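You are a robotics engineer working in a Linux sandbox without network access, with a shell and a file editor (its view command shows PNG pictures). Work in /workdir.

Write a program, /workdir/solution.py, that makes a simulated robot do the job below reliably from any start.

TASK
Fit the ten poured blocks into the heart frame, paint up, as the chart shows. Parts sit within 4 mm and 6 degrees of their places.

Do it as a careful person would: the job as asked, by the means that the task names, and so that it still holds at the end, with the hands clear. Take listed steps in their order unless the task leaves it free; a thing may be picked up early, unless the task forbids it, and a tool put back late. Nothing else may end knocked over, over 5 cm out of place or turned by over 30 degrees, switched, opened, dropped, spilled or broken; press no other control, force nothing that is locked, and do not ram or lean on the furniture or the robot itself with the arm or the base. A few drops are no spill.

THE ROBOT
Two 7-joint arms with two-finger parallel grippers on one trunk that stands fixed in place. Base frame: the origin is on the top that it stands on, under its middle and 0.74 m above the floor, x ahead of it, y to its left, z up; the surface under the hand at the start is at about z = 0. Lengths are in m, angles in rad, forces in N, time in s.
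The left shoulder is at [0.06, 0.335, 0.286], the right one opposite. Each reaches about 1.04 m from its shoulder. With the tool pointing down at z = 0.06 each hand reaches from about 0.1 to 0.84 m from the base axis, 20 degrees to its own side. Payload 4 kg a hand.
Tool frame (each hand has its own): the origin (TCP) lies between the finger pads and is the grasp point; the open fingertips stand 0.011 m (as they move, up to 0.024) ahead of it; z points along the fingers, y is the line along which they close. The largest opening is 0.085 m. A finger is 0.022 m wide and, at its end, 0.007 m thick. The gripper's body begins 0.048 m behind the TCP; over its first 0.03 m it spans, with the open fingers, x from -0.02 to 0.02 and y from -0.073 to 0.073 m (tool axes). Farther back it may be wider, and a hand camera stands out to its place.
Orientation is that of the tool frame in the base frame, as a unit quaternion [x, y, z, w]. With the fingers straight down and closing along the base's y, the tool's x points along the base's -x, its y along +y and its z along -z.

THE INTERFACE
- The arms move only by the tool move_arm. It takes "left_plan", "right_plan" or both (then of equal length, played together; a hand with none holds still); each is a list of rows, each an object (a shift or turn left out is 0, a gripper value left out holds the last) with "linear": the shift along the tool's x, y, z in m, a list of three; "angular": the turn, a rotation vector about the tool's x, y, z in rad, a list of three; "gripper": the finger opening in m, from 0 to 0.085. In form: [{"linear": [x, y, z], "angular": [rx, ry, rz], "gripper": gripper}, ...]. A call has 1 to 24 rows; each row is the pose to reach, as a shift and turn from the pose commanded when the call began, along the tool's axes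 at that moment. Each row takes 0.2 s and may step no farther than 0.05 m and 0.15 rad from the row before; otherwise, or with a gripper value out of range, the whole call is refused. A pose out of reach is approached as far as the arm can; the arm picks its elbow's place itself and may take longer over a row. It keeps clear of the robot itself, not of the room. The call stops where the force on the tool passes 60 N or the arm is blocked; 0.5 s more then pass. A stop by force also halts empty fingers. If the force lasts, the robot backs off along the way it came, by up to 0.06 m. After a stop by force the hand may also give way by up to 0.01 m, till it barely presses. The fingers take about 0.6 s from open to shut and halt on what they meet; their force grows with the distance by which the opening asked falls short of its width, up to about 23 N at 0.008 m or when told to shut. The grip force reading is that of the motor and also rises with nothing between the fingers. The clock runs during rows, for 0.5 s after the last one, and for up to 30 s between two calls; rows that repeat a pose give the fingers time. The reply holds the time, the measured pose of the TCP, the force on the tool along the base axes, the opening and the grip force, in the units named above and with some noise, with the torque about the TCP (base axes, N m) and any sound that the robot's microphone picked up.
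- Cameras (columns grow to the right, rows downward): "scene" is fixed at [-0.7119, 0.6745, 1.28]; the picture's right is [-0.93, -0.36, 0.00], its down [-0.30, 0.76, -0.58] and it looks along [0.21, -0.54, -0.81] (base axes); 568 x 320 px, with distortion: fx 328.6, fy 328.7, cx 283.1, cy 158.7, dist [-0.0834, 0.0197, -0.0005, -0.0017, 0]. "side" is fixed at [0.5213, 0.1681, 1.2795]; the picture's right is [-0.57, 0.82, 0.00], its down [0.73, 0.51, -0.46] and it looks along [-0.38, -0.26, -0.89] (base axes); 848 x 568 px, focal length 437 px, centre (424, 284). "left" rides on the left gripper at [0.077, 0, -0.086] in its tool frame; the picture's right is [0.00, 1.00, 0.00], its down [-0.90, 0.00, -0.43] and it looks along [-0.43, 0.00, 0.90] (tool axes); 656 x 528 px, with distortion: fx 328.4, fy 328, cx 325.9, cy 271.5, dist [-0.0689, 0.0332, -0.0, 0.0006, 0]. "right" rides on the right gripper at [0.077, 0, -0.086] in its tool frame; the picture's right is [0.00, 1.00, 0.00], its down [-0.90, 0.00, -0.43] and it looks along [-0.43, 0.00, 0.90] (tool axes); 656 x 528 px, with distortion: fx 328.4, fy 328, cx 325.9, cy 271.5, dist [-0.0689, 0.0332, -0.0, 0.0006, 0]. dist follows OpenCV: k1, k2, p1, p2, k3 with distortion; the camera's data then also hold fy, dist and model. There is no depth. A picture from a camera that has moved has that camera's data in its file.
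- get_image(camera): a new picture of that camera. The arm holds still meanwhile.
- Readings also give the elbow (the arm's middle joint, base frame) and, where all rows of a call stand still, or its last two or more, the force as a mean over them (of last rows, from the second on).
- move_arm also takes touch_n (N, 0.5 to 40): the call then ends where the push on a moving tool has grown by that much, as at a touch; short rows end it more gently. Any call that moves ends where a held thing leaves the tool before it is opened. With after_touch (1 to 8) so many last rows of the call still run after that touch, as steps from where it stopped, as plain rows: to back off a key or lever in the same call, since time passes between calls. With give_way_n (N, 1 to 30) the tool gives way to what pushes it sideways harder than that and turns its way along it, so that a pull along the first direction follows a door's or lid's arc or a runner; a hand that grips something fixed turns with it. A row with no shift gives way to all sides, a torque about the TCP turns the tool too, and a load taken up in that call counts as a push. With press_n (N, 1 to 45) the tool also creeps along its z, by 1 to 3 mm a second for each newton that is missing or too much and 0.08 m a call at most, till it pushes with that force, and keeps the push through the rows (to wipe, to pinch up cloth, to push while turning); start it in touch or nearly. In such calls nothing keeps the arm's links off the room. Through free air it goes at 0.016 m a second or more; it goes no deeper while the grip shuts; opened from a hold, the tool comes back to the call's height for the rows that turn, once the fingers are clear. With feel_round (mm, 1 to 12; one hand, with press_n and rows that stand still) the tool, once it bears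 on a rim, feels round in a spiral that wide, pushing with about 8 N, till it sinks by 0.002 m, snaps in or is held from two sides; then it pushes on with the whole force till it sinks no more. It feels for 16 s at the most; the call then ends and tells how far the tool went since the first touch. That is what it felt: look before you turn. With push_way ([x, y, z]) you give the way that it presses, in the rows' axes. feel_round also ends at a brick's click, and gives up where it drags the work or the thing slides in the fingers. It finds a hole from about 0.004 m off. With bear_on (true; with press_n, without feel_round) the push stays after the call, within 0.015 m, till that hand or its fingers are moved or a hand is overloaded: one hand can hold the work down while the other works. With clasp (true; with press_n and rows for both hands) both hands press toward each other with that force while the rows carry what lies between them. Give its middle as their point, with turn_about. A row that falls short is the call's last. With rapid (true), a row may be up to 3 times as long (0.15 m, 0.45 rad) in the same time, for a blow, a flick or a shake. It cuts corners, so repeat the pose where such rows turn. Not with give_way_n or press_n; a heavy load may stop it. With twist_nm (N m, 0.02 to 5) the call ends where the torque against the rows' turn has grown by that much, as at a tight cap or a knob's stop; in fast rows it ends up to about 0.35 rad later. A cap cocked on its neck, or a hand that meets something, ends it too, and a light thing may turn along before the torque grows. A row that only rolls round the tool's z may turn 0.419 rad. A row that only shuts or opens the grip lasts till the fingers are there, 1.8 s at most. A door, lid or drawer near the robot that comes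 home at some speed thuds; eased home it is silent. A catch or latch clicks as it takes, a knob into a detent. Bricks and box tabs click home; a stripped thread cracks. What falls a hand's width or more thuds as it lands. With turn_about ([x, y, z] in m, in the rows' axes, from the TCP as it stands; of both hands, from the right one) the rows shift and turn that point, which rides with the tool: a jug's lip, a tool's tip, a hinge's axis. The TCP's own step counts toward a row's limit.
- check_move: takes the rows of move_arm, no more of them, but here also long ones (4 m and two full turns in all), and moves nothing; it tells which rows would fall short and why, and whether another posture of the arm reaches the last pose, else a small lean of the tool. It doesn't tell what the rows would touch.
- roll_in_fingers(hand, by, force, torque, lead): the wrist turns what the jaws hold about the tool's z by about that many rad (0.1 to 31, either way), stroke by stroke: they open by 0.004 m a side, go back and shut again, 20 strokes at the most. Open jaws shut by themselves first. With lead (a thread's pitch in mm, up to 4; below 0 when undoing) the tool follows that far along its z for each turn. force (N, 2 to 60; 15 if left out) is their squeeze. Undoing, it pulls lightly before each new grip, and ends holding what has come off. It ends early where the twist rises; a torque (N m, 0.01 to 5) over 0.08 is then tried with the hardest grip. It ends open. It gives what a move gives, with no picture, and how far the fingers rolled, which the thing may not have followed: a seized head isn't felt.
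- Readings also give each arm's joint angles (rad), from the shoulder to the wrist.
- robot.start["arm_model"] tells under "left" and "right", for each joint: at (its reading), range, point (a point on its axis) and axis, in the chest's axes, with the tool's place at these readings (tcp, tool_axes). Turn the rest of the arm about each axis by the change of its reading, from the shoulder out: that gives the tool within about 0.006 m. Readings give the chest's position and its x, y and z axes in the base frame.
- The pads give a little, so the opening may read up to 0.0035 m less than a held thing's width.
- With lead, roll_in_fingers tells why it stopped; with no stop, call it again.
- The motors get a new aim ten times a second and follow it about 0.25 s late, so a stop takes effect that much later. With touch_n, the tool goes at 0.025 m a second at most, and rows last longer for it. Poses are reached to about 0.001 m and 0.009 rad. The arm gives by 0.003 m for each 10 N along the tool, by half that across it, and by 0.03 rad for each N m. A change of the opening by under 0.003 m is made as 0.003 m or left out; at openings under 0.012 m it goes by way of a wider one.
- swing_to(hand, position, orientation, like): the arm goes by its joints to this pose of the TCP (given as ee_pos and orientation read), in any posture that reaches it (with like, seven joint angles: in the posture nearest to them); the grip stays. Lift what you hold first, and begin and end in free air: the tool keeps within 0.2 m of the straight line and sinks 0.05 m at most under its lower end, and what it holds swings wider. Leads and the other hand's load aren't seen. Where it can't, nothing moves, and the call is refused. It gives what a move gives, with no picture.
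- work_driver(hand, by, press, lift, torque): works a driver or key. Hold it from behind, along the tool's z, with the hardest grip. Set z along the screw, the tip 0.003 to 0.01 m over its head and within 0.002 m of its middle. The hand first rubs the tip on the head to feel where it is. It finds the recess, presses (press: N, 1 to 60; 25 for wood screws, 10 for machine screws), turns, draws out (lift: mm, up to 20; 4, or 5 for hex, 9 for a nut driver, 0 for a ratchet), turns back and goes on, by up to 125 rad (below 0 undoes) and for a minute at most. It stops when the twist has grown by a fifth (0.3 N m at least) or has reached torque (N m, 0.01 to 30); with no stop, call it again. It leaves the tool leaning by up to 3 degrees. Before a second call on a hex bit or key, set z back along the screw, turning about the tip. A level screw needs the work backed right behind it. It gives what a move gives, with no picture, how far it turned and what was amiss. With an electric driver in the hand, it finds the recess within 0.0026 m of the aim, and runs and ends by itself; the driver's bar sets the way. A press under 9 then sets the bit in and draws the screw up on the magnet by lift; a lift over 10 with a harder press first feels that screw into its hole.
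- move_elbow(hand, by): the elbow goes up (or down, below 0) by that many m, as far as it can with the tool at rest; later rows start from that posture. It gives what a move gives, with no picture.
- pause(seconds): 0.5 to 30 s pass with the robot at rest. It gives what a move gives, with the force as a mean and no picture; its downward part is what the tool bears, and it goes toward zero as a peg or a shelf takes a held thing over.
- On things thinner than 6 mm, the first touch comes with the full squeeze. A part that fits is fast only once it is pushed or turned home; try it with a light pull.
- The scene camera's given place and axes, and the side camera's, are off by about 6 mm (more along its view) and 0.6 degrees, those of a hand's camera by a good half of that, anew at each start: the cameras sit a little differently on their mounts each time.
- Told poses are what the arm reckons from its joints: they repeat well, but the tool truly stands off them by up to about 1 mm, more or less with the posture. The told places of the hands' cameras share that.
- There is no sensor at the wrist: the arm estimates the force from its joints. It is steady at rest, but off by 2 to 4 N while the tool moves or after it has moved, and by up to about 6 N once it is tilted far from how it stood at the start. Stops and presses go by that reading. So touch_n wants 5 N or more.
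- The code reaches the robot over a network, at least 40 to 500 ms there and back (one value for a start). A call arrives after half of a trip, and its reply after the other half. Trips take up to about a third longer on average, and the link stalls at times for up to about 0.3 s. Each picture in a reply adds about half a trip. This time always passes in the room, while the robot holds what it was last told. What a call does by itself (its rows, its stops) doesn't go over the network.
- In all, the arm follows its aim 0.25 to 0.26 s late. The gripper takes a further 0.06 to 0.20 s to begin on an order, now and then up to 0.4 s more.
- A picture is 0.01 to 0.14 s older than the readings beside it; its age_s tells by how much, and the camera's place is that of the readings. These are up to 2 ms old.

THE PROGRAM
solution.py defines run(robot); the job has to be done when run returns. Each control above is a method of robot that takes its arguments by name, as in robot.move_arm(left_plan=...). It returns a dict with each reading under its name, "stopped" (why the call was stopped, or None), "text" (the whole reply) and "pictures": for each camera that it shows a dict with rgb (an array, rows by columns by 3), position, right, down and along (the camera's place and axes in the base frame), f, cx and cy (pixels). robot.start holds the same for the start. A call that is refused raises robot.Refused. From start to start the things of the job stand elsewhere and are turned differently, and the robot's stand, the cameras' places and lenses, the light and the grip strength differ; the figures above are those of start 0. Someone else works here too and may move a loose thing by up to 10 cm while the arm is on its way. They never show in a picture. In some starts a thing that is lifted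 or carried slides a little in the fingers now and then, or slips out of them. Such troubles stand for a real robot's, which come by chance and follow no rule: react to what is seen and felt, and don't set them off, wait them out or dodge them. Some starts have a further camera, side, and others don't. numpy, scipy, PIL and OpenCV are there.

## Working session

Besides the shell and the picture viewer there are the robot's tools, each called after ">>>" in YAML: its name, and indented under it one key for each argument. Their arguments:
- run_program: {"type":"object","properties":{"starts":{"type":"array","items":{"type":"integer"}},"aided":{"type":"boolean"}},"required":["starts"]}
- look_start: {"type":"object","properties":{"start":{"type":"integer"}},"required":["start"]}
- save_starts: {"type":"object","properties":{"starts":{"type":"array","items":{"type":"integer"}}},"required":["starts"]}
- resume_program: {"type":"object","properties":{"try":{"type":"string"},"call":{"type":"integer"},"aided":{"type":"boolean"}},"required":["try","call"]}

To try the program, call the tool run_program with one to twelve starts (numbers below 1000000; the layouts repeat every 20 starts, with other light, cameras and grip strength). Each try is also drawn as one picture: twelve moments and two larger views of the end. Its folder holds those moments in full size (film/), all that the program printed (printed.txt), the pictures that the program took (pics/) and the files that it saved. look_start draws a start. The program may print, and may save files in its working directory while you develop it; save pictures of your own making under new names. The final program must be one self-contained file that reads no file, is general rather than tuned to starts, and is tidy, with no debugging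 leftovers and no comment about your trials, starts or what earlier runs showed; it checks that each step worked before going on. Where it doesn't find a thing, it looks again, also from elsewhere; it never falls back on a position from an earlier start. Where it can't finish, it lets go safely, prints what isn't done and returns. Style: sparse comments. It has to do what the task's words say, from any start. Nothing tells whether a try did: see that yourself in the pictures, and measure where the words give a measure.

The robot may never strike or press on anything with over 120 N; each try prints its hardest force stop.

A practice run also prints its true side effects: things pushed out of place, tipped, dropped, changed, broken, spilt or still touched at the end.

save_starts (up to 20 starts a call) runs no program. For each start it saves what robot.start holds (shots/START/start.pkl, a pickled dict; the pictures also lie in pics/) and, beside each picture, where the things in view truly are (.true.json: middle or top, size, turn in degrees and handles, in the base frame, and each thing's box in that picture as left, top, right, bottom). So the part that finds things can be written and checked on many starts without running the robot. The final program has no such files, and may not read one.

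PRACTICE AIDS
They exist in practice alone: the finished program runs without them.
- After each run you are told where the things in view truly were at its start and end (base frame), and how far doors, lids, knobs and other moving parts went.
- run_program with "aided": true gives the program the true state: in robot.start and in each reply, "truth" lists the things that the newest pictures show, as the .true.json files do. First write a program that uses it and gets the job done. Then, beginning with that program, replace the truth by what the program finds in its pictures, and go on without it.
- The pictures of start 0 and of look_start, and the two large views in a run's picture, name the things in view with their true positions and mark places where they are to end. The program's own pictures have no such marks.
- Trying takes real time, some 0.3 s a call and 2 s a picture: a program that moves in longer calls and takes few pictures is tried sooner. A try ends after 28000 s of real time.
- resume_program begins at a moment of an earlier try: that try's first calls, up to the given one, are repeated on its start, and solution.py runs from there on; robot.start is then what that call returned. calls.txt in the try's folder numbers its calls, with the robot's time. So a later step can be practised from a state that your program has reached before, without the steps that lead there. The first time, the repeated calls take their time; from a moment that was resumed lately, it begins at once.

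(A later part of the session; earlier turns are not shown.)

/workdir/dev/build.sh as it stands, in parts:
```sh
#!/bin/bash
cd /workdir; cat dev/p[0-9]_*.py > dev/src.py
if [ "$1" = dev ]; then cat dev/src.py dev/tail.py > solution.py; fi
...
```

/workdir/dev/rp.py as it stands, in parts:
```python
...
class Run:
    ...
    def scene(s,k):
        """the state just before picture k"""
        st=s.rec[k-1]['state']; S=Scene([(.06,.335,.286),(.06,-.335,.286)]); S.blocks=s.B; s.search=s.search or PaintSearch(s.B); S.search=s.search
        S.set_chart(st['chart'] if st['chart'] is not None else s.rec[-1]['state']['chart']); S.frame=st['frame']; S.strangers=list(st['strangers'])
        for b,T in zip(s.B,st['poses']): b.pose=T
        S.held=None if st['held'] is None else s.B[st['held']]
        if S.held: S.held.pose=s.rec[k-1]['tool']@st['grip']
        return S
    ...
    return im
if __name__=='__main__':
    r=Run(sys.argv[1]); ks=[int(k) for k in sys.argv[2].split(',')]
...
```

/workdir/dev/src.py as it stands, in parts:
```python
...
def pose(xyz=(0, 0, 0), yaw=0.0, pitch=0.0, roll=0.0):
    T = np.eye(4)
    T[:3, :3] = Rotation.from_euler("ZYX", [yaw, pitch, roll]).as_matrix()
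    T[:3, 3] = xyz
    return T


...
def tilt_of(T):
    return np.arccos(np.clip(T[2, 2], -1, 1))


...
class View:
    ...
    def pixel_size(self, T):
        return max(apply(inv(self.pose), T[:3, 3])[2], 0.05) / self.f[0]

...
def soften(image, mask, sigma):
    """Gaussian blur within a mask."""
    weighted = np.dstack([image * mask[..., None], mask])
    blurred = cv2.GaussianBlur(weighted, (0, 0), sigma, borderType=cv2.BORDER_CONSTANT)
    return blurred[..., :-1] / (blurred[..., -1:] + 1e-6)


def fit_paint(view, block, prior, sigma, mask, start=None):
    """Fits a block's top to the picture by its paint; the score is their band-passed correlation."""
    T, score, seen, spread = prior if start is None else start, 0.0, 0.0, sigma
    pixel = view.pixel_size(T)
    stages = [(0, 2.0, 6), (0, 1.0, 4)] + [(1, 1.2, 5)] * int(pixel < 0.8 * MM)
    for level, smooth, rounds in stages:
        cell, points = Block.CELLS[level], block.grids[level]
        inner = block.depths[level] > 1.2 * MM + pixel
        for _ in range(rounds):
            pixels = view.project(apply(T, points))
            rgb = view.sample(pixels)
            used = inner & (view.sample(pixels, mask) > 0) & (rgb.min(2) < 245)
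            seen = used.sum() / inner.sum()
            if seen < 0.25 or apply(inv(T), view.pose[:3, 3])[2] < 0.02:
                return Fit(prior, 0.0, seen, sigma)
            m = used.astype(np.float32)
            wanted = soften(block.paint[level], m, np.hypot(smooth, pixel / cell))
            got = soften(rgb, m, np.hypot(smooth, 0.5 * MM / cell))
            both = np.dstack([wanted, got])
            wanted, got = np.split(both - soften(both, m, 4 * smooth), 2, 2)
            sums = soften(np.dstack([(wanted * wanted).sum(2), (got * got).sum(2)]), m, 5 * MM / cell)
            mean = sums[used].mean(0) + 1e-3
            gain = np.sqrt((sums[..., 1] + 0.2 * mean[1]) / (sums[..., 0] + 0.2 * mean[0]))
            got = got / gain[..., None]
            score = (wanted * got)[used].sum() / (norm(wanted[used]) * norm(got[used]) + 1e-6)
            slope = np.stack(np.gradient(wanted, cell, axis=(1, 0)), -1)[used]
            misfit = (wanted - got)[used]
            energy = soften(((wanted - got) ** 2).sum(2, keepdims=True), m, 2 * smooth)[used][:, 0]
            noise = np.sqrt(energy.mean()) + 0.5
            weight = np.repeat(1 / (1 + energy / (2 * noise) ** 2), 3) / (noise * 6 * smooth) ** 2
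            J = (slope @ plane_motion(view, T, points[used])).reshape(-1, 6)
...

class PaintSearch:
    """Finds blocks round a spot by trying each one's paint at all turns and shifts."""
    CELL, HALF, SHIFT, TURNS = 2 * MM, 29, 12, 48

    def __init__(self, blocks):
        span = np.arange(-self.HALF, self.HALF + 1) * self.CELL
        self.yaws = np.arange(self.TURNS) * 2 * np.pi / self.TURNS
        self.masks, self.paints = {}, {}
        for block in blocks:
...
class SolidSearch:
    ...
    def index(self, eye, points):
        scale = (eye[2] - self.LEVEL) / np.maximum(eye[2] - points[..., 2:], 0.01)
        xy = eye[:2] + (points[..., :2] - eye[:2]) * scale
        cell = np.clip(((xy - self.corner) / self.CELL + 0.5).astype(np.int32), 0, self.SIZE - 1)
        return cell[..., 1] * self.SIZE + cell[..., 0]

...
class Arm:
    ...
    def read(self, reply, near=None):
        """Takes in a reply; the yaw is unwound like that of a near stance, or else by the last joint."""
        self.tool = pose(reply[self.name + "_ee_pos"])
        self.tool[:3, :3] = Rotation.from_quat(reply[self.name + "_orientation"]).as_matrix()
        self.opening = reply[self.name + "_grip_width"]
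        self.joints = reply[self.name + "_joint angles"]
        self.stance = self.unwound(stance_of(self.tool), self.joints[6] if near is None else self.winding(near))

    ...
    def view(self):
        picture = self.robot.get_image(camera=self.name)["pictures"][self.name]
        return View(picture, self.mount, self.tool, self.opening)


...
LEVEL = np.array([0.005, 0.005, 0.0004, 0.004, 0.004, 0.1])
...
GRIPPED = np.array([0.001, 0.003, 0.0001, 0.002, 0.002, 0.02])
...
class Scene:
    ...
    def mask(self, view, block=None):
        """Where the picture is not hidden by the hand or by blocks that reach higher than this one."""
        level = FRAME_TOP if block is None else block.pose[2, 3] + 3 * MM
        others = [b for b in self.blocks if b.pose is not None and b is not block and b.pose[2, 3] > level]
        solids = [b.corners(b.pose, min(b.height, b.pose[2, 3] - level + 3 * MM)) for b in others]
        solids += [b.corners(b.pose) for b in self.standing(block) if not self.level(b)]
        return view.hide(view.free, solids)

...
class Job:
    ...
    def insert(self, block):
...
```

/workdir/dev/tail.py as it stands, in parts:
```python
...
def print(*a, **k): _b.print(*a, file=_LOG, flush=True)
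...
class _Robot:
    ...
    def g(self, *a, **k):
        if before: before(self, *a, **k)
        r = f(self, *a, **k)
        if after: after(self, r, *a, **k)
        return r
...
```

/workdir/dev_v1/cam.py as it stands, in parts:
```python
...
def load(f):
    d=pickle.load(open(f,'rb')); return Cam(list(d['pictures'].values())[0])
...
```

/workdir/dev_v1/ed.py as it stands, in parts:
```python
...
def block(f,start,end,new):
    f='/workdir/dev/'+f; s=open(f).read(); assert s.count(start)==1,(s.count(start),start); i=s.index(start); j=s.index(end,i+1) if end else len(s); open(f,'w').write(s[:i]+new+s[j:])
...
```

```bash
cd /workdir; ls runs/018_start12; for s in 12 15 18 19 9 11; do echo "--- $s"; grep -B5 "^[a-z].*block: " runs/018_start$s/log.txt | grep -v "entry\|plan " | cut -c1-175; done
```

```text
calls.txt
film
film.png
log.txt
paint.pkl
pics
printed.txt
rec.pkl
solution.py
--- 12
  c95 t179 r -> (449.8 64.1 45.0 | -4.432 0.000 0.00) err [-0.09 -0.41  0.79 -5.07 -2.8  -0.39] F [-0.6, -0.2, -0.1] w55.9 q3567 0.2 -0.2 0.9 -1.9 e0.56 
  c96 grip 0.0 -> 35.3
  pic34 frame False (374.5 -228.0 29.1 -1.626) fit 0.00/0.00 missing [] measured [6] strangers [] low 
   STOP stopped in row 5 (right hand): the held thing left the tool; the commanded  | []
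  c98 t183 r -> (449.9 64.2 107.2 | -4.436 -0.008 0.00) err [-0.4   0.2  -3.09  0.02 -3.62 -4.79] F [-0.3, -0.1, -2.3] w0.0 q3567 0.2 -0.2 1.0 -1.9 e0.59 FAILED
middle right medium block: the lift was cut short
--
  held True [0.98, 0.99, 0.99] [  0.21  -4.26   3.47 250.27   7.29  -1.73]
FRAME SHIFT 3 0.035
  SETDOWN risk 0.0 tilt 0.00 rest tilt 0.00 [ 291.32 -453.83   31.  ]
   STOP stopped in row 12 (right hand): the held thing left the tool; the commanded | []
  c155 t286 r -> (286.4 -458.5 102.2 | -5.555 -0.250 0.00) err [-22.78  -1.18   0.44 608.28   2.     0.68] F [-0.3, -0.6, -0.6] w14.4 q3567 0.3 -0.5 0.7 -0.5 e0.68 FAILED
middle left medium block: the move was cut short
--- 15
== c122 t207 block 6 middle right medium block [163.82  63.94  31.13]
  c124 t211 r -> (163.8 64.0 90.0 | -1.657 0.000 0.00) err [ 0.68 -0.19  0.79  0.08 -5.9  -5.41] F [-0.9, 2.2, 3.1] w56.2 q3567 -0.3 0.2 0.7 -0.0 e0.64 
  pic42 frame False (368.0 -100.3 29.2 -1.576) fit 0.95/0.07 missing [] measured [4, 6] strangers [] low  6:0.07/1.00 6:0.28/1.00 9:0.31/0.73 9:0.70/0.64 6:0.27/1.00
middle right medium block: the block has been moved
--
  c201 t341 l -> (274.6 -206.1 101.1 | 2.265 0.000 0.00) err [ 0.3  -0.02 -0.31 -3.4  -2.66 -0.96] F [-0.4, -1.3, 0.2] w56.2 q3567 -0.1 0.1 1.0 -0.4 e0.57 
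  pic66 frame False (367.9 -100.6 28.9 -1.575) fit 0.74/0.17 missing [] measured [] strangers [] low 
  c203 t344 l -> (274.6 -206.1 56.1 | 2.265 0.000 0.00) err [-0.8  -0.22  0.79 -3.4  -1.81  0.85] F [-1.7, -0.3, -0.6] w56.2 q3567 -0.1 0.1 0.9 -0.4 e0.55 
  c204 grip 0.0 -> 0.0
  c205 grip 56.0 -> 56.6
lower tall block: the fingers did not close on the block's faces
--- 18
  c159 t255 l -> (181.3 -186.8 106.8 | 2.325 0.005 0.00) err [ 0.3  -0.4   0.56  0.    0.    0.  ] F [1.4, -2.6, -0.9] w35.2 q3567 -0.2 0.2 0.9 -0.6 e0.60 
  held True [0.94, 0.94, 0.0] [-0.1   0.16 -0.12 -6.81  2.02  5.44]
   STOP stopped in row 12 (left hand): the held thing left the tool; the commanded  | []
  c160 t258 l -> (432.4 18.0 106.8 | -0.090 0.007 0.00) err [-108.75 -122.7    -0.54 1235.16    2.07    0.97] F [0.8, -0.9, -1.5] w0.0 q3567 -0.5 0.4 0.9 0.6 e0.60 FAILED
lower right medium block: the move was cut short
--- 19
  c201 t350 r -> (240.0 -560.0 360.0 | -4.307 0.000 0.00) err [ 1.1   0.4  -0.2  -3.72 -1.1  -1.67] F [-1.1, 0.5, 0.4] w55.9 q3567 0.5 0.0 1.5 -0.3 e0.71 
  c204 t359 l -> (235.5 -318.2 90.0 | -0.304 0.000 0.00) err [ 0.52 -0.73 -0.21  2.45 -1.38  4.25] F [-0.8, 0.7, -0.4] w55.9 q3567 -0.7 0.7 1.4 1.9 e0.46 
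  pic64 frame False (322.4 -121.1 29.0 -2.937) fit 0.66/0.15 missing [] measured [7] strangers [] low 
  c206 t363 l -> (236.5 -317.9 45.0 | -0.298 0.000 0.00) err [-0.02 -1.46  2.59 -2.64 -0.3  -1.98] F [-0.7, 1.2, -0.2] w55.9 q3567 -0.7 0.7 1.3 1.9 e0.44 
lower right medium block: the fingers met something on the way down
--- 9
FRAME SHIFT 7 0.073
  SETDOWN risk 0.0 tilt 0.00 rest tilt 0.00 [ 234.81 -299.71   31.  ]
  c157 t290 l -> (240.7 -295.5 93.5 | 0.662 0.452 0.00) err [ 0.13  0.02  0.68 -4.72  5.09 -8.53] F [0.3, -0.8, 0.4] w35.3 q3567 -0.9 0.4 1.0 1.1 e0.48 
  held True [0.98] [   0.29    6.12   10.42 -452.12   -1.6     1.63]
  pic53 frame False (371.9 -180.7 29.7 -1.714) fit 0.00/0.02 missing [] measured [] strangers [] low 
lower right medium block: the spot is not free
--- 11
  c30 t59 r -> (441.4 -84.4 86.0 | -3.346 0.000 0.00) err [ 0.49  0.28 -1.31  0.48  4.39  3.57] F [0.6, -0.4, -1.4] w35.2 q3567 0.1 -0.1 0.7 -0.7 e0.63 
  held False [0.6, 0.47, -0.01] [ 0.   -0.    0.25  0.    0.    0.  ]
  pic12 frame True (383.9 -79.0 28.3 -1.567) fit 0.08/0.57 missing [] measured [5] strangers [] low  5:0.83/0.52
left low block: the block sits badly in the fingers
```

```bash
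cd /workdir && grep -n -B14 -A10 "lower tall block: the fingers did not" runs/018_start15/log.txt | grep -v "entry" | cut -c1-190; grep -n -B12 -A32 "sits badly" runs/018_start11/log.txt | grep "held\|pic\|==\|SETD\|sits" | cut -c1-170; python3 dev/rp.py 18/11 10,11,12,13 2 .8 o; cp v/a.png v/b.png; python3 dev/rp.py 18/15 41,42,65,66 2 .8 o
```

```text
287-  seat [-1.5   0.25] now [ 6.52 -3.95  1.18  4.35  8.65  2.35]
288-  c194 t325 r -> (350.5 -63.1 64.5 | -3.138 0.007 0.00) err [-0.27 -0.26  0.79  0.29 -5.15  2.  ] F [-0.3, 1.6, 3.2] w35.3 q3567 -0.0 0.0 0.6 -0.8 e0.64 
289-  c195 grip 56.0 -> 56.2
290-  c196 t328 r -> (350.1 -63.0 124.4 | -3.138 0.006 0.01) err [ 0.3  -0.58  0.1   0.    2.   -2.  ] F [-1.4, 1.5, 1.8] w56.2 q3567 -0.0 0.0 0.7 -0.8 e0.67 
291-  pic65 frame True (367.9 -100.6 28.9 -1.575) fit 0.99/0.51 missing [] measured [0, 1, 2, 3, 4, 5, 6, 7] strangers [] low  9:0.33/0.71 9:0.36/0.71
292-  in frame: 0(-1.1 0.5 0.0 -0.1°) 1(1.1 0.5 0.1 0.2°) 2(-1.2 0.8 0.0 -0.1°) 3(-1.5 1.1 0.0 -0.1°) 4(-1.3 0.1 0.1 0.4°) 5(1.4 0.8 0.1 -0.2°) 6(1.4 0.8 0.1 0.4°) 7(1.3 0.4 0.0 0.0°) 9(106.
293-== c197 t328 block 9 lower tall block [ 274.69 -206.19   42.08]
294-  c198 t333 r -> (240.0 -560.0 360.0 | -4.794 0.000 0.00) err [ 2.1   0.7  -1.3   1.35 -4.18  1.58] F [-1.5, 2.3, 1.1] w56.2 q3567 0.6 0.0 1.5 -0.8 e0.71 
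295-  plan left cost 1.34 (274.6 -206.1 56.1 | 2.265 0.000 0.00) (334.3 -100.5 76.0 | -0.004 0.005 0.00) True
296-  c201 t341 l -> (274.6 -206.1 101.1 | 2.265 0.000 0.00) err [ 0.3  -0.02 -0.31 -3.4  -2.66 -0.96] F [-0.4, -1.3, 0.2] w56.2 q3567 -0.1 0.1 1.0 -0.4 e0.57 
297-  pic66 frame False (367.9 -100.6 28.9 -1.575) fit 0.74/0.17 missing [] measured [] strangers [] low 
298-  c203 t344 l -> (274.6 -206.1 56.1 | 2.265 0.000 0.00) err [-0.8  -0.22  0.79 -3.4  -1.81  0.85] F [-1.7, -0.3, -0.6] w56.2 q3567 -0.1 0.1 0.9 -0.4 e0.55 
299-  c204 grip 0.0 -> 0.0
300-  c205 grip 56.0 -> 56.6
301:lower tall block: the fingers did not close on the block's faces
302-  RECOVER
303-  c206 t349 l -> (273.8 -206.3 150.0 | 2.262 -0.002 0.00) err [ 0.   0.  -0.1  0.   0.   0. ] F [0.7, -1.3, -0.9] w56.6 q3567 -0.1 0.1 1.1 -0.4 e0.59 
304-  c207 grip 56.0 -> 56.6
305-  pic67 frame False (367.9 -100.6 28.9 -1.575) fit 0.61/0.37 missing [] measured [9] strangers [] low  9:0.29/1.00
306-== c208 t350 block 8 upper tall block [416.89 199.19  41.98]
308-  plan left cost 0.69 (416.9 199.2 56.0 | 0.230 0.000 0.00) (413.7 -100.8 75.9 | 3.137 -0.001 0.00) True
309-  c210 t355 l -> (416.9 199.2 101.0 | 0.230 0.000 0.00) err [-2.65  0.62 -0.11  2.4  -5.26 -6.66] F [-2.0, 0.0, 0.7] w56.6 q3567 -0.6 0.5 0.7 2.1 e0.64 
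310-  pic68 frame False (367.9 -100.6 28.9 -1.575) fit 0.00/0.00 missing [] measured [8] strangers [] low 
311-  c212 t358 l -> (415.1 198.3 56.0 | 0.219 0.000 0.00) err [ 0.08 -0.08 -0.01  7.78 -2.44  3.75] F [-2.1, -1.6, 1.1] w56.6 q3567 -0.6 0.6 0.6 2.0 e0.62 
32-  pic10 frame False (384.3 -78.6 29.2 -1.567) fit 0.00/0.06 missing [] measured [0] strangers [] low 
35-  pic11 frame False (384.3 -78.6 29.2 -1.567) fit 0.00/0.00 missing [0] measured [] strangers [(0.48, -0.28)] low  0:0.37/0.92 0:0.16/0.88 0:0.34/0.88 0:0.24/0.99
37-  held False [0.0, 0.15, 0.0] [ 0.   -0.    0.25  0.    0.    0.  ]
41-  held False [0.6, 0.47, -0.01] [ 0.   -0.    0.25  0.    0.    0.  ]
42-  pic12 frame True (383.9 -79.0 28.3 -1.567) fit 0.08/0.57 missing [] measured [5] strangers [] low  5:0.83/0.52
44:left low block: the block sits badly in the fingers
48-  SETDOWN risk 0.0 tilt 0.00 rest tilt 0.00 [266.69 148.81  20.  ]
50-  held True [0.82, 0.82, 0.12] [ 0.01 -0.6   0.27 -0.5  -0.01 -2.73]
51-  pic13 frame False (383.9 -79.0 28.3 -1.567) fit 1.00/0.07 missing [] measured [2] strangers [] low 
56-  pic14 frame False (383.9 -79.0 28.3 -1.567) fit 1.00/0.08 missing [] measured [0, 2, 4] strangers [] low 
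60-  pic15 frame False (383.9 -79.0 28.3 -1.567) fit 1.00/0.18 missing [4] measured [0, 2, 6] strangers [(0.17, 0.13), (-0.04, 0.21)] low  4:0.27/0.88 4:0.22/0.85 4:0.25/
61-== c43 t79 block 4 lower left medium block None
63-  pic16 frame False (383.9 -79.0 28.3 -1.567) fit 0.96/0.08 missing [] measured [0, 4, 6] strangers [] low 
64-== c46 t82 block 0 left low block [267.55 148.29  20.42]
67-  pic17 frame False (383.9 -79.0 28.3 -1.567) fit 1.00/0.06 missing [] measured [0, 2, 4] strangers [] low 
70-  pic18 frame False (383.9 -79.0 28.3 -1.567) fit 0.00/0.00 missing [] measured [0] strangers [] low  0:0.82/1.00 0:-0.24/1.00
72-  held True [0.0, 0.99, 0.0] [ 0.05 -0.41  0.22 -1.46  2.34 -8.7 ]
75-  held True [0.93, 0.93, 0.93] [ 0.14 -0.31  0.24 -1.99  2.28 -4.89]
76-  pic19 frame True (384.2 -78.8 29.6 -1.568) fit 0.96/0.59 missing [] measured [2] strangers [] low 
```

View /workdir/v/b.png

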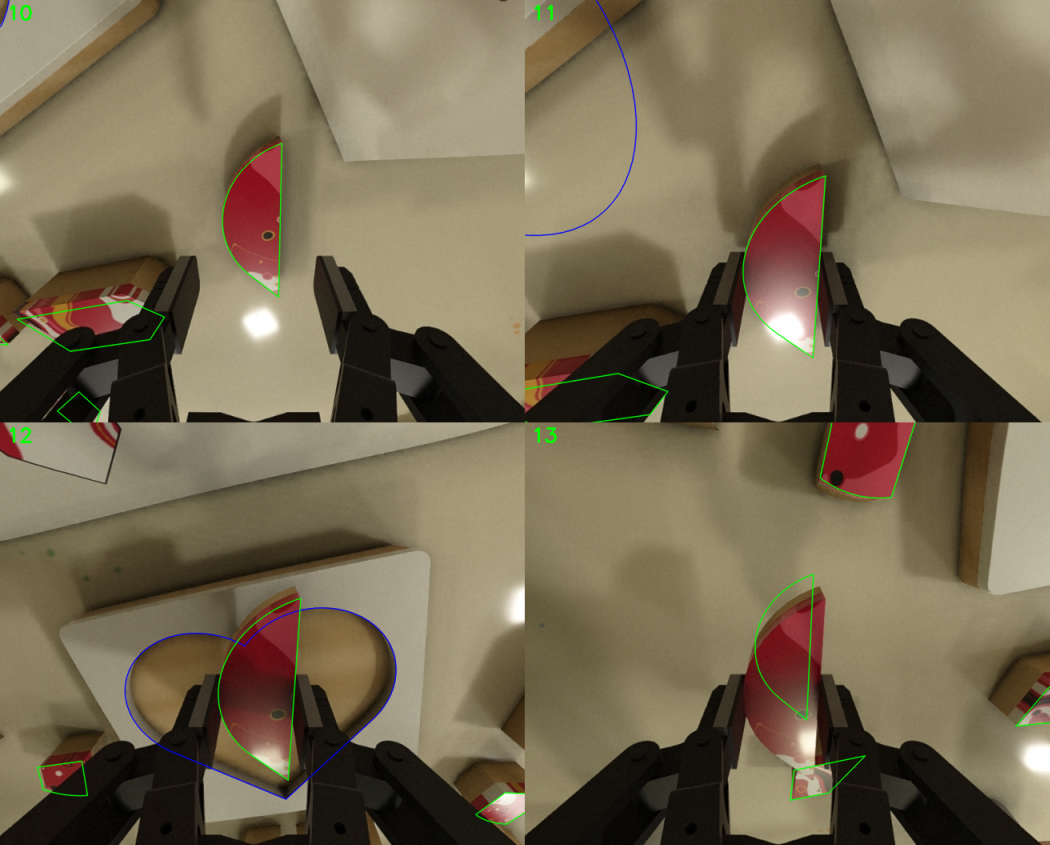

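View /workdir/v/a.png

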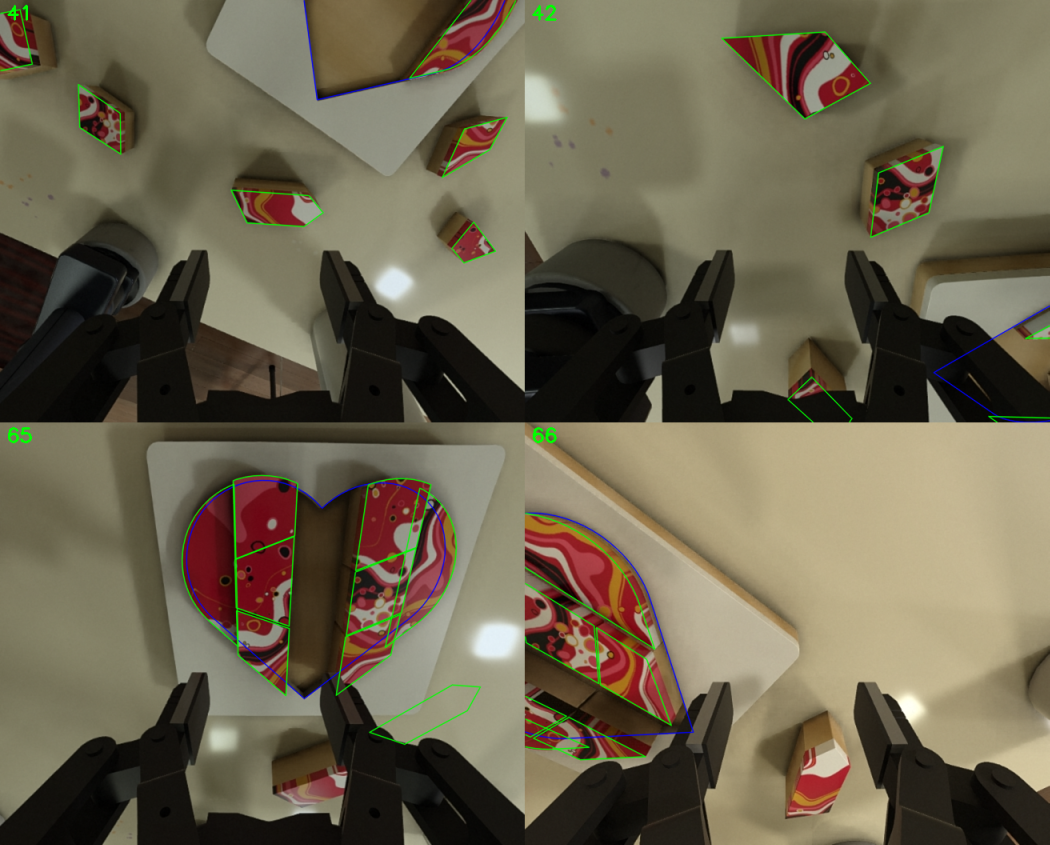

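```bash
cd /workdir && cat > dev/t_glare.py <<'E'
import sys; sys.path.insert(0,'dev')
from rp import *
import src, copy
from multiprocessing import Pool
class CV:
    def __init__(s,v,M): s.v=v; s.M=M; s.pose=v.pose
    def __getattr__(s,n): return getattr(s.v,n)
SRC=open('dev/src.py').read(); i=SRC.index('def fit_paint('); j=SRC.index('class PaintSearch')
code=SRC[i:j].replace('def fit_paint(view, block, prior, sigma, mask, start=None)','def fit2(view, block, prior, sigma, mask, start=None, grey=1.)').replace('            sums = soften(','            wanted, got = (c - grey * c.mean(2, keepdims=True) for c in (wanted, got))\n            sums = soften(')
exec(code,src.__dict__); fit2=src.fit2
def job(n):
    r=Run(n); out=[]
    for k in range(9,min(len(r.rec),90)):
        S=r.scene(k); v=r.view(k)
        if not r.rec[k-1]['cal']: continue
        for i,b in enumerate(S.blocks):
            if b.pose is None or tilt_of(b.pose)>.3 or v.pixel_size(b.pose)>.9e-3: continue
            m=v.free if b is S.held else S.mask(v,b); sg=GRIPPED if b is S.held else LEVEL
            f=fit_paint(v,b,b.pose,sg,m)
            if f.seen<.7: continue
            gs=[fit2(v,b,b.pose,sg,m,None,g) for g in (1.,.8)]
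            W=b.pose@pose((0,.012,0),.4); ws=[fit_paint(v,b,W,sg*.01,m)]+[fit2(v,b,W,sg*.01,m,None,g) for g in (1.,.8)]
            out.append((n,k,i,b is S.held,f.score,*[g.score for g in gs],*[norm((g.pose-f.pose)[:3,3])*1e3 for g in gs],*[w.score for w in ws]))
    return out
if __name__=='__main__':
    with Pool(6) as p: R=sum(p.map(job,['18/11','18/12','18/15','18/18','18/19','18/9','13/4','13/5','13/7','13/10','13/13','13/14']),[])
    pickle.dump(R,open('/tmp/gl.pkl','wb')); A=np.array([x[4:] for x in R]); print(len(A))
    good=A[:,0]>.9; print('good',good.sum(),np.percentile(A[good][:,:5],[1,5,50,95,99],axis=0)); print('wrong',np.percentile(A[:,5:],[50,95,99,100],axis=0))
    for x in R:
        if x[4]<.85 and max(x[4:7])>.55: print(x[:4],np.array(x[4:9]))
E
nproc; OMP_NUM_THREADS=1 OPENBLAS_NUM_THREADS=1 timeout 550 python3 dev/t_glare.py
```

```text
2
2668
good 2463 [[0.91 0.89 0.9  0.01 0.01]
 [0.93 0.92 0.92 0.02 0.01]
 [0.99 0.99 0.99 0.09 0.07]
 [1.   1.   1.   0.3  0.24]
 [1.   1.   1.   0.46 0.33]]
wrong [[-0.01  0.12  0.09]
 [ 0.34  0.36  0.34]
 [ 0.39  0.39  0.39]
 [ 0.4   0.43  0.4 ]]
('18/11', 11, 0, False) [0.34 0.79 0.76 0.93 0.89]
('18/11', 12, 0, True) [0.6  0.79 0.74 0.23 0.15]
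('18/11', 13, 0, True) [0.82 0.86 0.85 0.2  0.12]
('18/11', 15, 4, False) [0.26 0.72 0.7  3.59 3.31]
('18/11', 18, 0, False) [0.82 0.86 0.84 0.35 0.28]
('18/11', 22, 2, False) [0.26 0.87 0.85 1.05 1.03]
('18/11', 26, 8, False) [0.63 0.89 0.8  0.89 0.8 ]
('18/11', 46, 8, False) [0.78 0.82 0.78 0.14 0.08]
('18/11', 49, 7, False) [0.56 0.4  0.27 2.35 1.24]
('18/11', 49, 9, False) [0.78 0.54 0.59 0.8  0.66]
('18/11', 51, 6, False) [0.76 0.58 0.62 0.22 0.24]
('18/11', 70, 7, False) [0.38 0.92 0.88 2.09 2.05]
('18/11', 82, 9, False) [0.84 0.9  0.88 0.06 0.05]
('18/12', 28, 5, True) [0.71 0.76 0.75 0.02 0.01]
('18/12', 28, 7, False) [0.31 0.85 0.82 2.15 2.07]
('18/12', 29, 9, False) [0.17 0.87 0.86 0.95 0.94]
('18/12', 44, 1, False) [0.79 0.55 0.6  0.43 0.28]
('18/12', 46, 7, False) [0.77 0.86 0.82 0.09 0.06]
('18/15', 29, 6, False) [0.35 0.86 0.83 0.7  0.7 ]
('18/15', 30, 2, False) [0.34 0.89 0.88 1.28 1.28]
('18/15', 36, 1, False) [0.71 0.7  0.7  0.18 0.15]
('18/15', 48, 9, False) [0.54 0.6  0.57 0.69 0.65]
('18/15', 51, 9, False) [0.63 0.91 0.84 0.58 0.43]
('18/15', 74, 9, False) [0.83 0.87 0.85 0.06 0.05]
('18/18', 50, 5, False) [0.71 0.84 0.77 0.04 0.01]
('18/19', 43, 9, False) [0.69 0.65 0.66 0.24 0.1 ]
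('18/19', 47, 3, False) [0.34 0.83 0.84 0.52 0.58]
('18/19', 52, 0, False) [0.39 0.93 0.92 0.76 0.33]
('18/19', 59, 0, False) [0.82 0.84 0.83 0.35 0.27]
('18/19', 62, 7, True) [0.61 0.78 0.67 0.11 0.08]
('18/19', 73, 8, True) [0.63 0.05 0.38 4.86 1.7 ]
('18/19', 75, 0, False) [0.77 0.81 0.81 0.35 0.2 ]
('18/19', 76, 0, False) [0.37 0.82 0.81 0.78 0.7 ]
('18/19', 79, 0, False) [0.83 0.83 0.83 0.1  0.07]
('18/19', 80, 0, False) [0.78 0.81 0.8  0.13 0.11]
('18/19', 81, 0, False) [0.83 0.82 0.82 0.2  0.16]
('18/19', 82, 0, False) [0.78 0.82 0.81 0.16 0.15]
('18/9', 39, 8, False) [0.73 0.91 0.82 0.49 0.44]
('18/9', 43, 0, False) [0.34 0.94 0.93 1.21 0.85]
('18/9', 50, 0, False) [0.84 0.86 0.86 0.41 0.27]
('18/9', 63, 0, False) [0.78 0.87 0.81 1.32 1.  ]
('18/9', 67, 0, False) [0.84 0.79 0.79 0.59 0.46]
('13/4', 17, 0, True) [0.73 0.78 0.77 1.25 1.05]
('13/4', 20, 6, False) [0.76 0.8  0.77 0.1  0.05]
('13/4', 21, 2, False) [0.29 0.94 0.93 0.8  0.81]
('13/4', 51, 8, False) [0.85 0.82 0.82 0.18 0.14]
('13/4', 74, 8, False) [0.72 0.8  0.78 0.17 0.15]
('13/5', 44, 8, False) [0.3  0.95 0.9  1.4  1.36]
('13/5', 45, 6, False) [0.81 0.89 0.84 0.28 0.2 ]
('13/5', 68, 0, False) [0.84 0.89 0.88 0.47 0.25]
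('13/7', 10, 6, False) [0.81 0.85 0.84 0.02 0.02]
('13/7', 12, 0, False) [0.81 0.9  0.89 0.23 0.14]
('13/7', 14, 0, False) [0.11 0.63 0.31 0.69 0.63]
('13/7', 18, 1, False) [0.85 0.88 0.86 0.14 0.11]
('13/7', 32, 8, False) [0.31 0.69 0.64 0.73 0.73]
('13/7', 38, 5, False) [0.85 0.72 0.74 1.28 0.97]
('13/7', 39, 5, True) [0.84 0.72 0.74 0.16 0.1 ]
('13/7', 49, 8, False) [0.8  0.88 0.85 0.11 0.09]
('13/10', 39, 7, False) [0.12 0.64 0.64 3.23 3.22]
('13/13', 72, 0, False) [0.82 0.77 0.75 0.68 0.43]
('13/13', 73, 0, False) [0.66 0.48 0.42 5.95 5.63]
('13/13', 76, 4, False) [0.57 0.39 0.52 0.68 0.44]
('13/14', 19, 9, False) [0.82 0.87 0.84 0.1  0.08]
('13/14', 33, 1, False) [0.83 0.87 0.86 0.06 0.07]
('13/14', 59, 8, False) [0.76 0.88 0.85 0.08 0.07]
('13/14', 64, 9, False) [0.7  0.76 0.72 0.28 0.15]
```

```bash
cd /workdir && cat > dev/t_glare2.py <<'E'
import sys; sys.path.insert(0,'dev')
from rp import *
import src
SRC=open('dev/src.py').read(); i=SRC.index('def fit_paint('); j=SRC.index('class PaintSearch')
def variant(gam,lim,dil,fl=0.2):
    code=SRC[i:j].replace('def fit_paint(','def fit2(').replace('block.paint[level]','F(block.paint[level])').replace('soften(rgb, m','soften(F(rgb), m').replace('(rgb.min(2) < 245)','(cv2.dilate(rgb.min(2), np.ones((int(%f/cell)*2+1,)*2)) < %d)'%(dil*1e-3,lim)).replace('0.2 * mean','%f * mean'%fl)
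    def F(c):
        c=255*(c/255)**gam*1.5**(gam-1); return (c-c.mean(2,keepdims=True)).astype(np.float32)
    g=dict(src.__dict__,F=F); exec(code,g); return g['fit2']
V=[fit_paint,variant(1,245,0),variant(2.2,245,0),variant(2.2,225,2),variant(1.6,225,2),variant(1,225,2),variant(2.2,200,2)]
R=[x for x in pickle.load(open('/tmp/gl.pkl','rb')) if x[4]<.85 and max(x[4:7])>.55]
runs={}; A=[]
for n,k,i,held,*_ in R:
    r=runs.get(n) or runs.setdefault(n,Run(n)); S=r.scene(k); v=r.view(k); b=S.blocks[i]
    m=v.free if held else S.mask(v,b); sg=GRIPPED if held else LEVEL
    fs=[f(v,b,b.pose,sg,m) for f in V]; A.append([f.score for f in fs])
    if i==0 or held: print(n,k,i,np.array(A[-1]),'seen %.2f'%fs[3].seen)
A=np.array(A); print(np.maximum(A,A[:,:1]).mean(0),(np.maximum(A,A[:,:1])>.8).mean(0))
E
timeout 550 python3 dev/t_glare2.py
```

```text
18/11 11 0 [0.34 0.79 0.84 0.89 0.91 0.88 0.9 ] seen 0.82
18/11 12 0 [0.6  0.79 0.77 0.77 0.82 0.79 0.76] seen 1.00
18/11 13 0 [0.82 0.86 0.86 0.86 0.89 0.85 0.87] seen 0.97
18/11 18 0 [0.82 0.86 0.86 0.86 0.88 0.85 0.87] seen 0.98
18/12 28 5 [0.71 0.76 0.61 0.61 0.7  0.76 0.61] seen 1.00
18/19 52 0 [0.39 0.93 0.29 0.29 0.89 0.93 0.29] seen 0.83
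18/19 59 0 [0.82 0.84 0.4  0.4  0.73 0.84 0.4 ] seen 1.00
18/19 62 7 [0.61 0.78 0.75 0.75 0.79 0.78 0.79] seen 0.94
18/19 73 8 [0.63 0.05 0.2  0.2  0.34 0.05 0.2 ] seen 1.00
18/19 75 0 [0.77 0.81 0.65 0.65 0.73 0.81 0.65] seen 0.77
18/19 76 0 [0.37 0.82 0.27 0.27 0.75 0.82 0.27] seen 0.84
18/19 79 0 [0.83 0.83 0.63 0.63 0.73 0.83 0.63] seen 0.86
18/19 80 0 [0.78 0.81 0.61 0.61 0.71 0.81 0.61] seen 0.92
18/19 81 0 [0.83 0.82 0.62 0.62 0.72 0.82 0.62] seen 0.87
18/19 82 0 [0.78 0.82 0.4  0.4  0.71 0.82 0.4 ] seen 0.94
18/9 43 0 [0.34 0.94 0.2  0.2  0.91 0.94 0.2 ] seen 0.81
18/9 50 0 [0.84 0.86 0.38 0.38 0.75 0.86 0.38] seen 0.91
18/9 63 0 [0.78 0.87 0.61 0.61 0.75 0.87 0.61] seen 0.90
18/9 67 0 [0.84 0.79 0.35 0.35 0.65 0.79 0.35] seen 0.85
13/4 17 0 [0.73 0.78 0.7  0.7  0.73 0.78 0.7 ] seen 0.99
13/5 68 0 [0.84 0.89 0.23 0.23 0.81 0.89 0.23] seen 0.75
13/7 12 0 [0.81 0.9  0.9  0.9  0.92 0.9  0.9 ] seen 0.74
13/7 14 0 [0.11 0.63 0.74 0.88 0.89 0.84 0.87] seen 0.80
13/7 39 5 [0.84 0.72 0.64 0.64 0.68 0.72 0.64] seen 0.99
13/13 72 0 [0.82 0.77 0.65 0.65 0.73 0.77 0.65] seen 0.91
13/13 73 0 [0.66 0.48 0.29 0.29 0.45 0.48 0.29] seen 0.78
[0.64 0.82 0.77 0.8  0.84 0.84 0.81] [0.32 0.68 0.52 0.59 0.68 0.77 0.61]
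```

```bash
cd /workdir && python3 - <<'E'
s=open('dev/t_glare2.py').read()
s=s.replace("c=255*(c/255)**gam*1.5**(gam-1); return","c=255*(c/255)**gam*1.5**(gam-1) if gam>0 else 80*np.log(c-gam); return")
s=s.replace("V=[fit_paint,variant(1,245,0),variant(2.2,245,0),variant(2.2,225,2),variant(1.6,225,2),variant(1,225,2),variant(2.2,200,2)]","V=[fit_paint,variant(1,225,2),variant(.5,225,2),variant(-60,225,2),variant(-30,225,2),variant(-10,225,2),variant(-30,245,0)]")
s+="\nfor a in range(1,7): print(a,(A[:,[0,1,a]].max(1)>.8).mean(),(A[:,[0,1,a]].max(1)>.88).mean(),(A[:,[0,a]].max(1)>.88).mean())"
open('dev/t_glare2.py','w').write(s)
E
timeout 550 python3 dev/t_glare2.py
```

```text
18/11 11 0 [0.34 0.88 0.8  0.81 0.78 0.73 0.68] seen 0.82
18/11 12 0 [0.6  0.79 0.73 0.72 0.69 0.66 0.69] seen 1.00
18/11 13 0 [0.82 0.85 0.78 0.78 0.75 0.71 0.76] seen 0.97
18/11 18 0 [0.82 0.85 0.78 0.78 0.75 0.71 0.76] seen 0.98
18/12 28 5 [0.71 0.76 0.79 0.79 0.79 0.79 0.79] seen 1.00
18/19 52 0 [0.39 0.93 0.94 0.94 0.94 0.94 0.94] seen 0.82
18/19 59 0 [0.82 0.84 0.92 0.89 0.91 0.93 0.91] seen 1.00
18/19 62 7 [0.61 0.78 0.73 0.73 0.71 0.68 0.71] seen 0.95
18/19 73 8 [0.63 0.05 0.25 0.23 0.29 0.36 0.29] seen 1.00
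18/19 75 0 [0.77 0.81 0.88 0.87 0.89 0.9  0.89] seen 0.77
18/19 76 0 [0.37 0.82 0.85 0.84 0.85 0.85 0.85] seen 0.84
18/19 79 0 [0.83 0.83 0.9  0.89 0.91 0.93 0.91] seen 0.85
18/19 80 0 [0.78 0.81 0.89 0.87 0.89 0.92 0.89] seen 0.91
18/19 81 0 [0.83 0.82 0.89 0.88 0.9  0.91 0.9 ] seen 0.86
18/19 82 0 [0.78 0.82 0.9  0.87 0.89 0.91 0.89] seen 0.93
18/9 43 0 [0.34 0.94 0.93 0.93 0.92 0.9  0.92] seen 0.81
18/9 50 0 [0.84 0.86 0.88 0.89 0.88 0.86 0.88] seen 0.91
18/9 63 0 [0.78 0.87 0.79 0.81 0.75 0.66 0.75] seen 0.89
18/9 67 0 [0.84 0.79 0.86 0.85 0.87 0.87 0.87] seen 0.85
13/4 17 0 [0.73 0.78 0.78 0.78 0.78 0.76 0.78] seen 1.00
13/5 68 0 [0.84 0.89 0.91 0.92 0.91 0.89 0.91] seen 0.74
13/7 12 0 [0.81 0.9  0.81 0.83 0.39 0.38 0.39] seen 0.74
13/7 14 0 [0.11 0.84 0.74 0.75 0.72 0.67 0.4 ] seen 0.79
13/7 39 5 [0.84 0.72 0.73 0.74 0.74 0.72 0.74] seen 0.99
13/13 72 0 [0.82 0.77 0.59 0.6  0.55 0.49 0.55] seen 0.91
13/13 73 0 [0.66 0.48 0.36 0.36 0.32 0.3  0.32] seen 0.69
[0.64 0.84 0.81 0.81 0.8  0.78 0.78] [0.32 0.77 0.67 0.68 0.62 0.55 0.59]
1 0.7727272727272727 0.3787878787878788 0.3787878787878788
2 0.7727272727272727 0.48484848484848486 0.3787878787878788
3 0.7727272727272727 0.4393939393939394 0.3333333333333333
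4 0.7727272727272727 0.48484848484848486 0.3787878787878788
5 0.7727272727272727 0.4696969696969697 0.19696969696969696
6 0.7727272727272727 0.48484848484848486 0.21212121212121213
```

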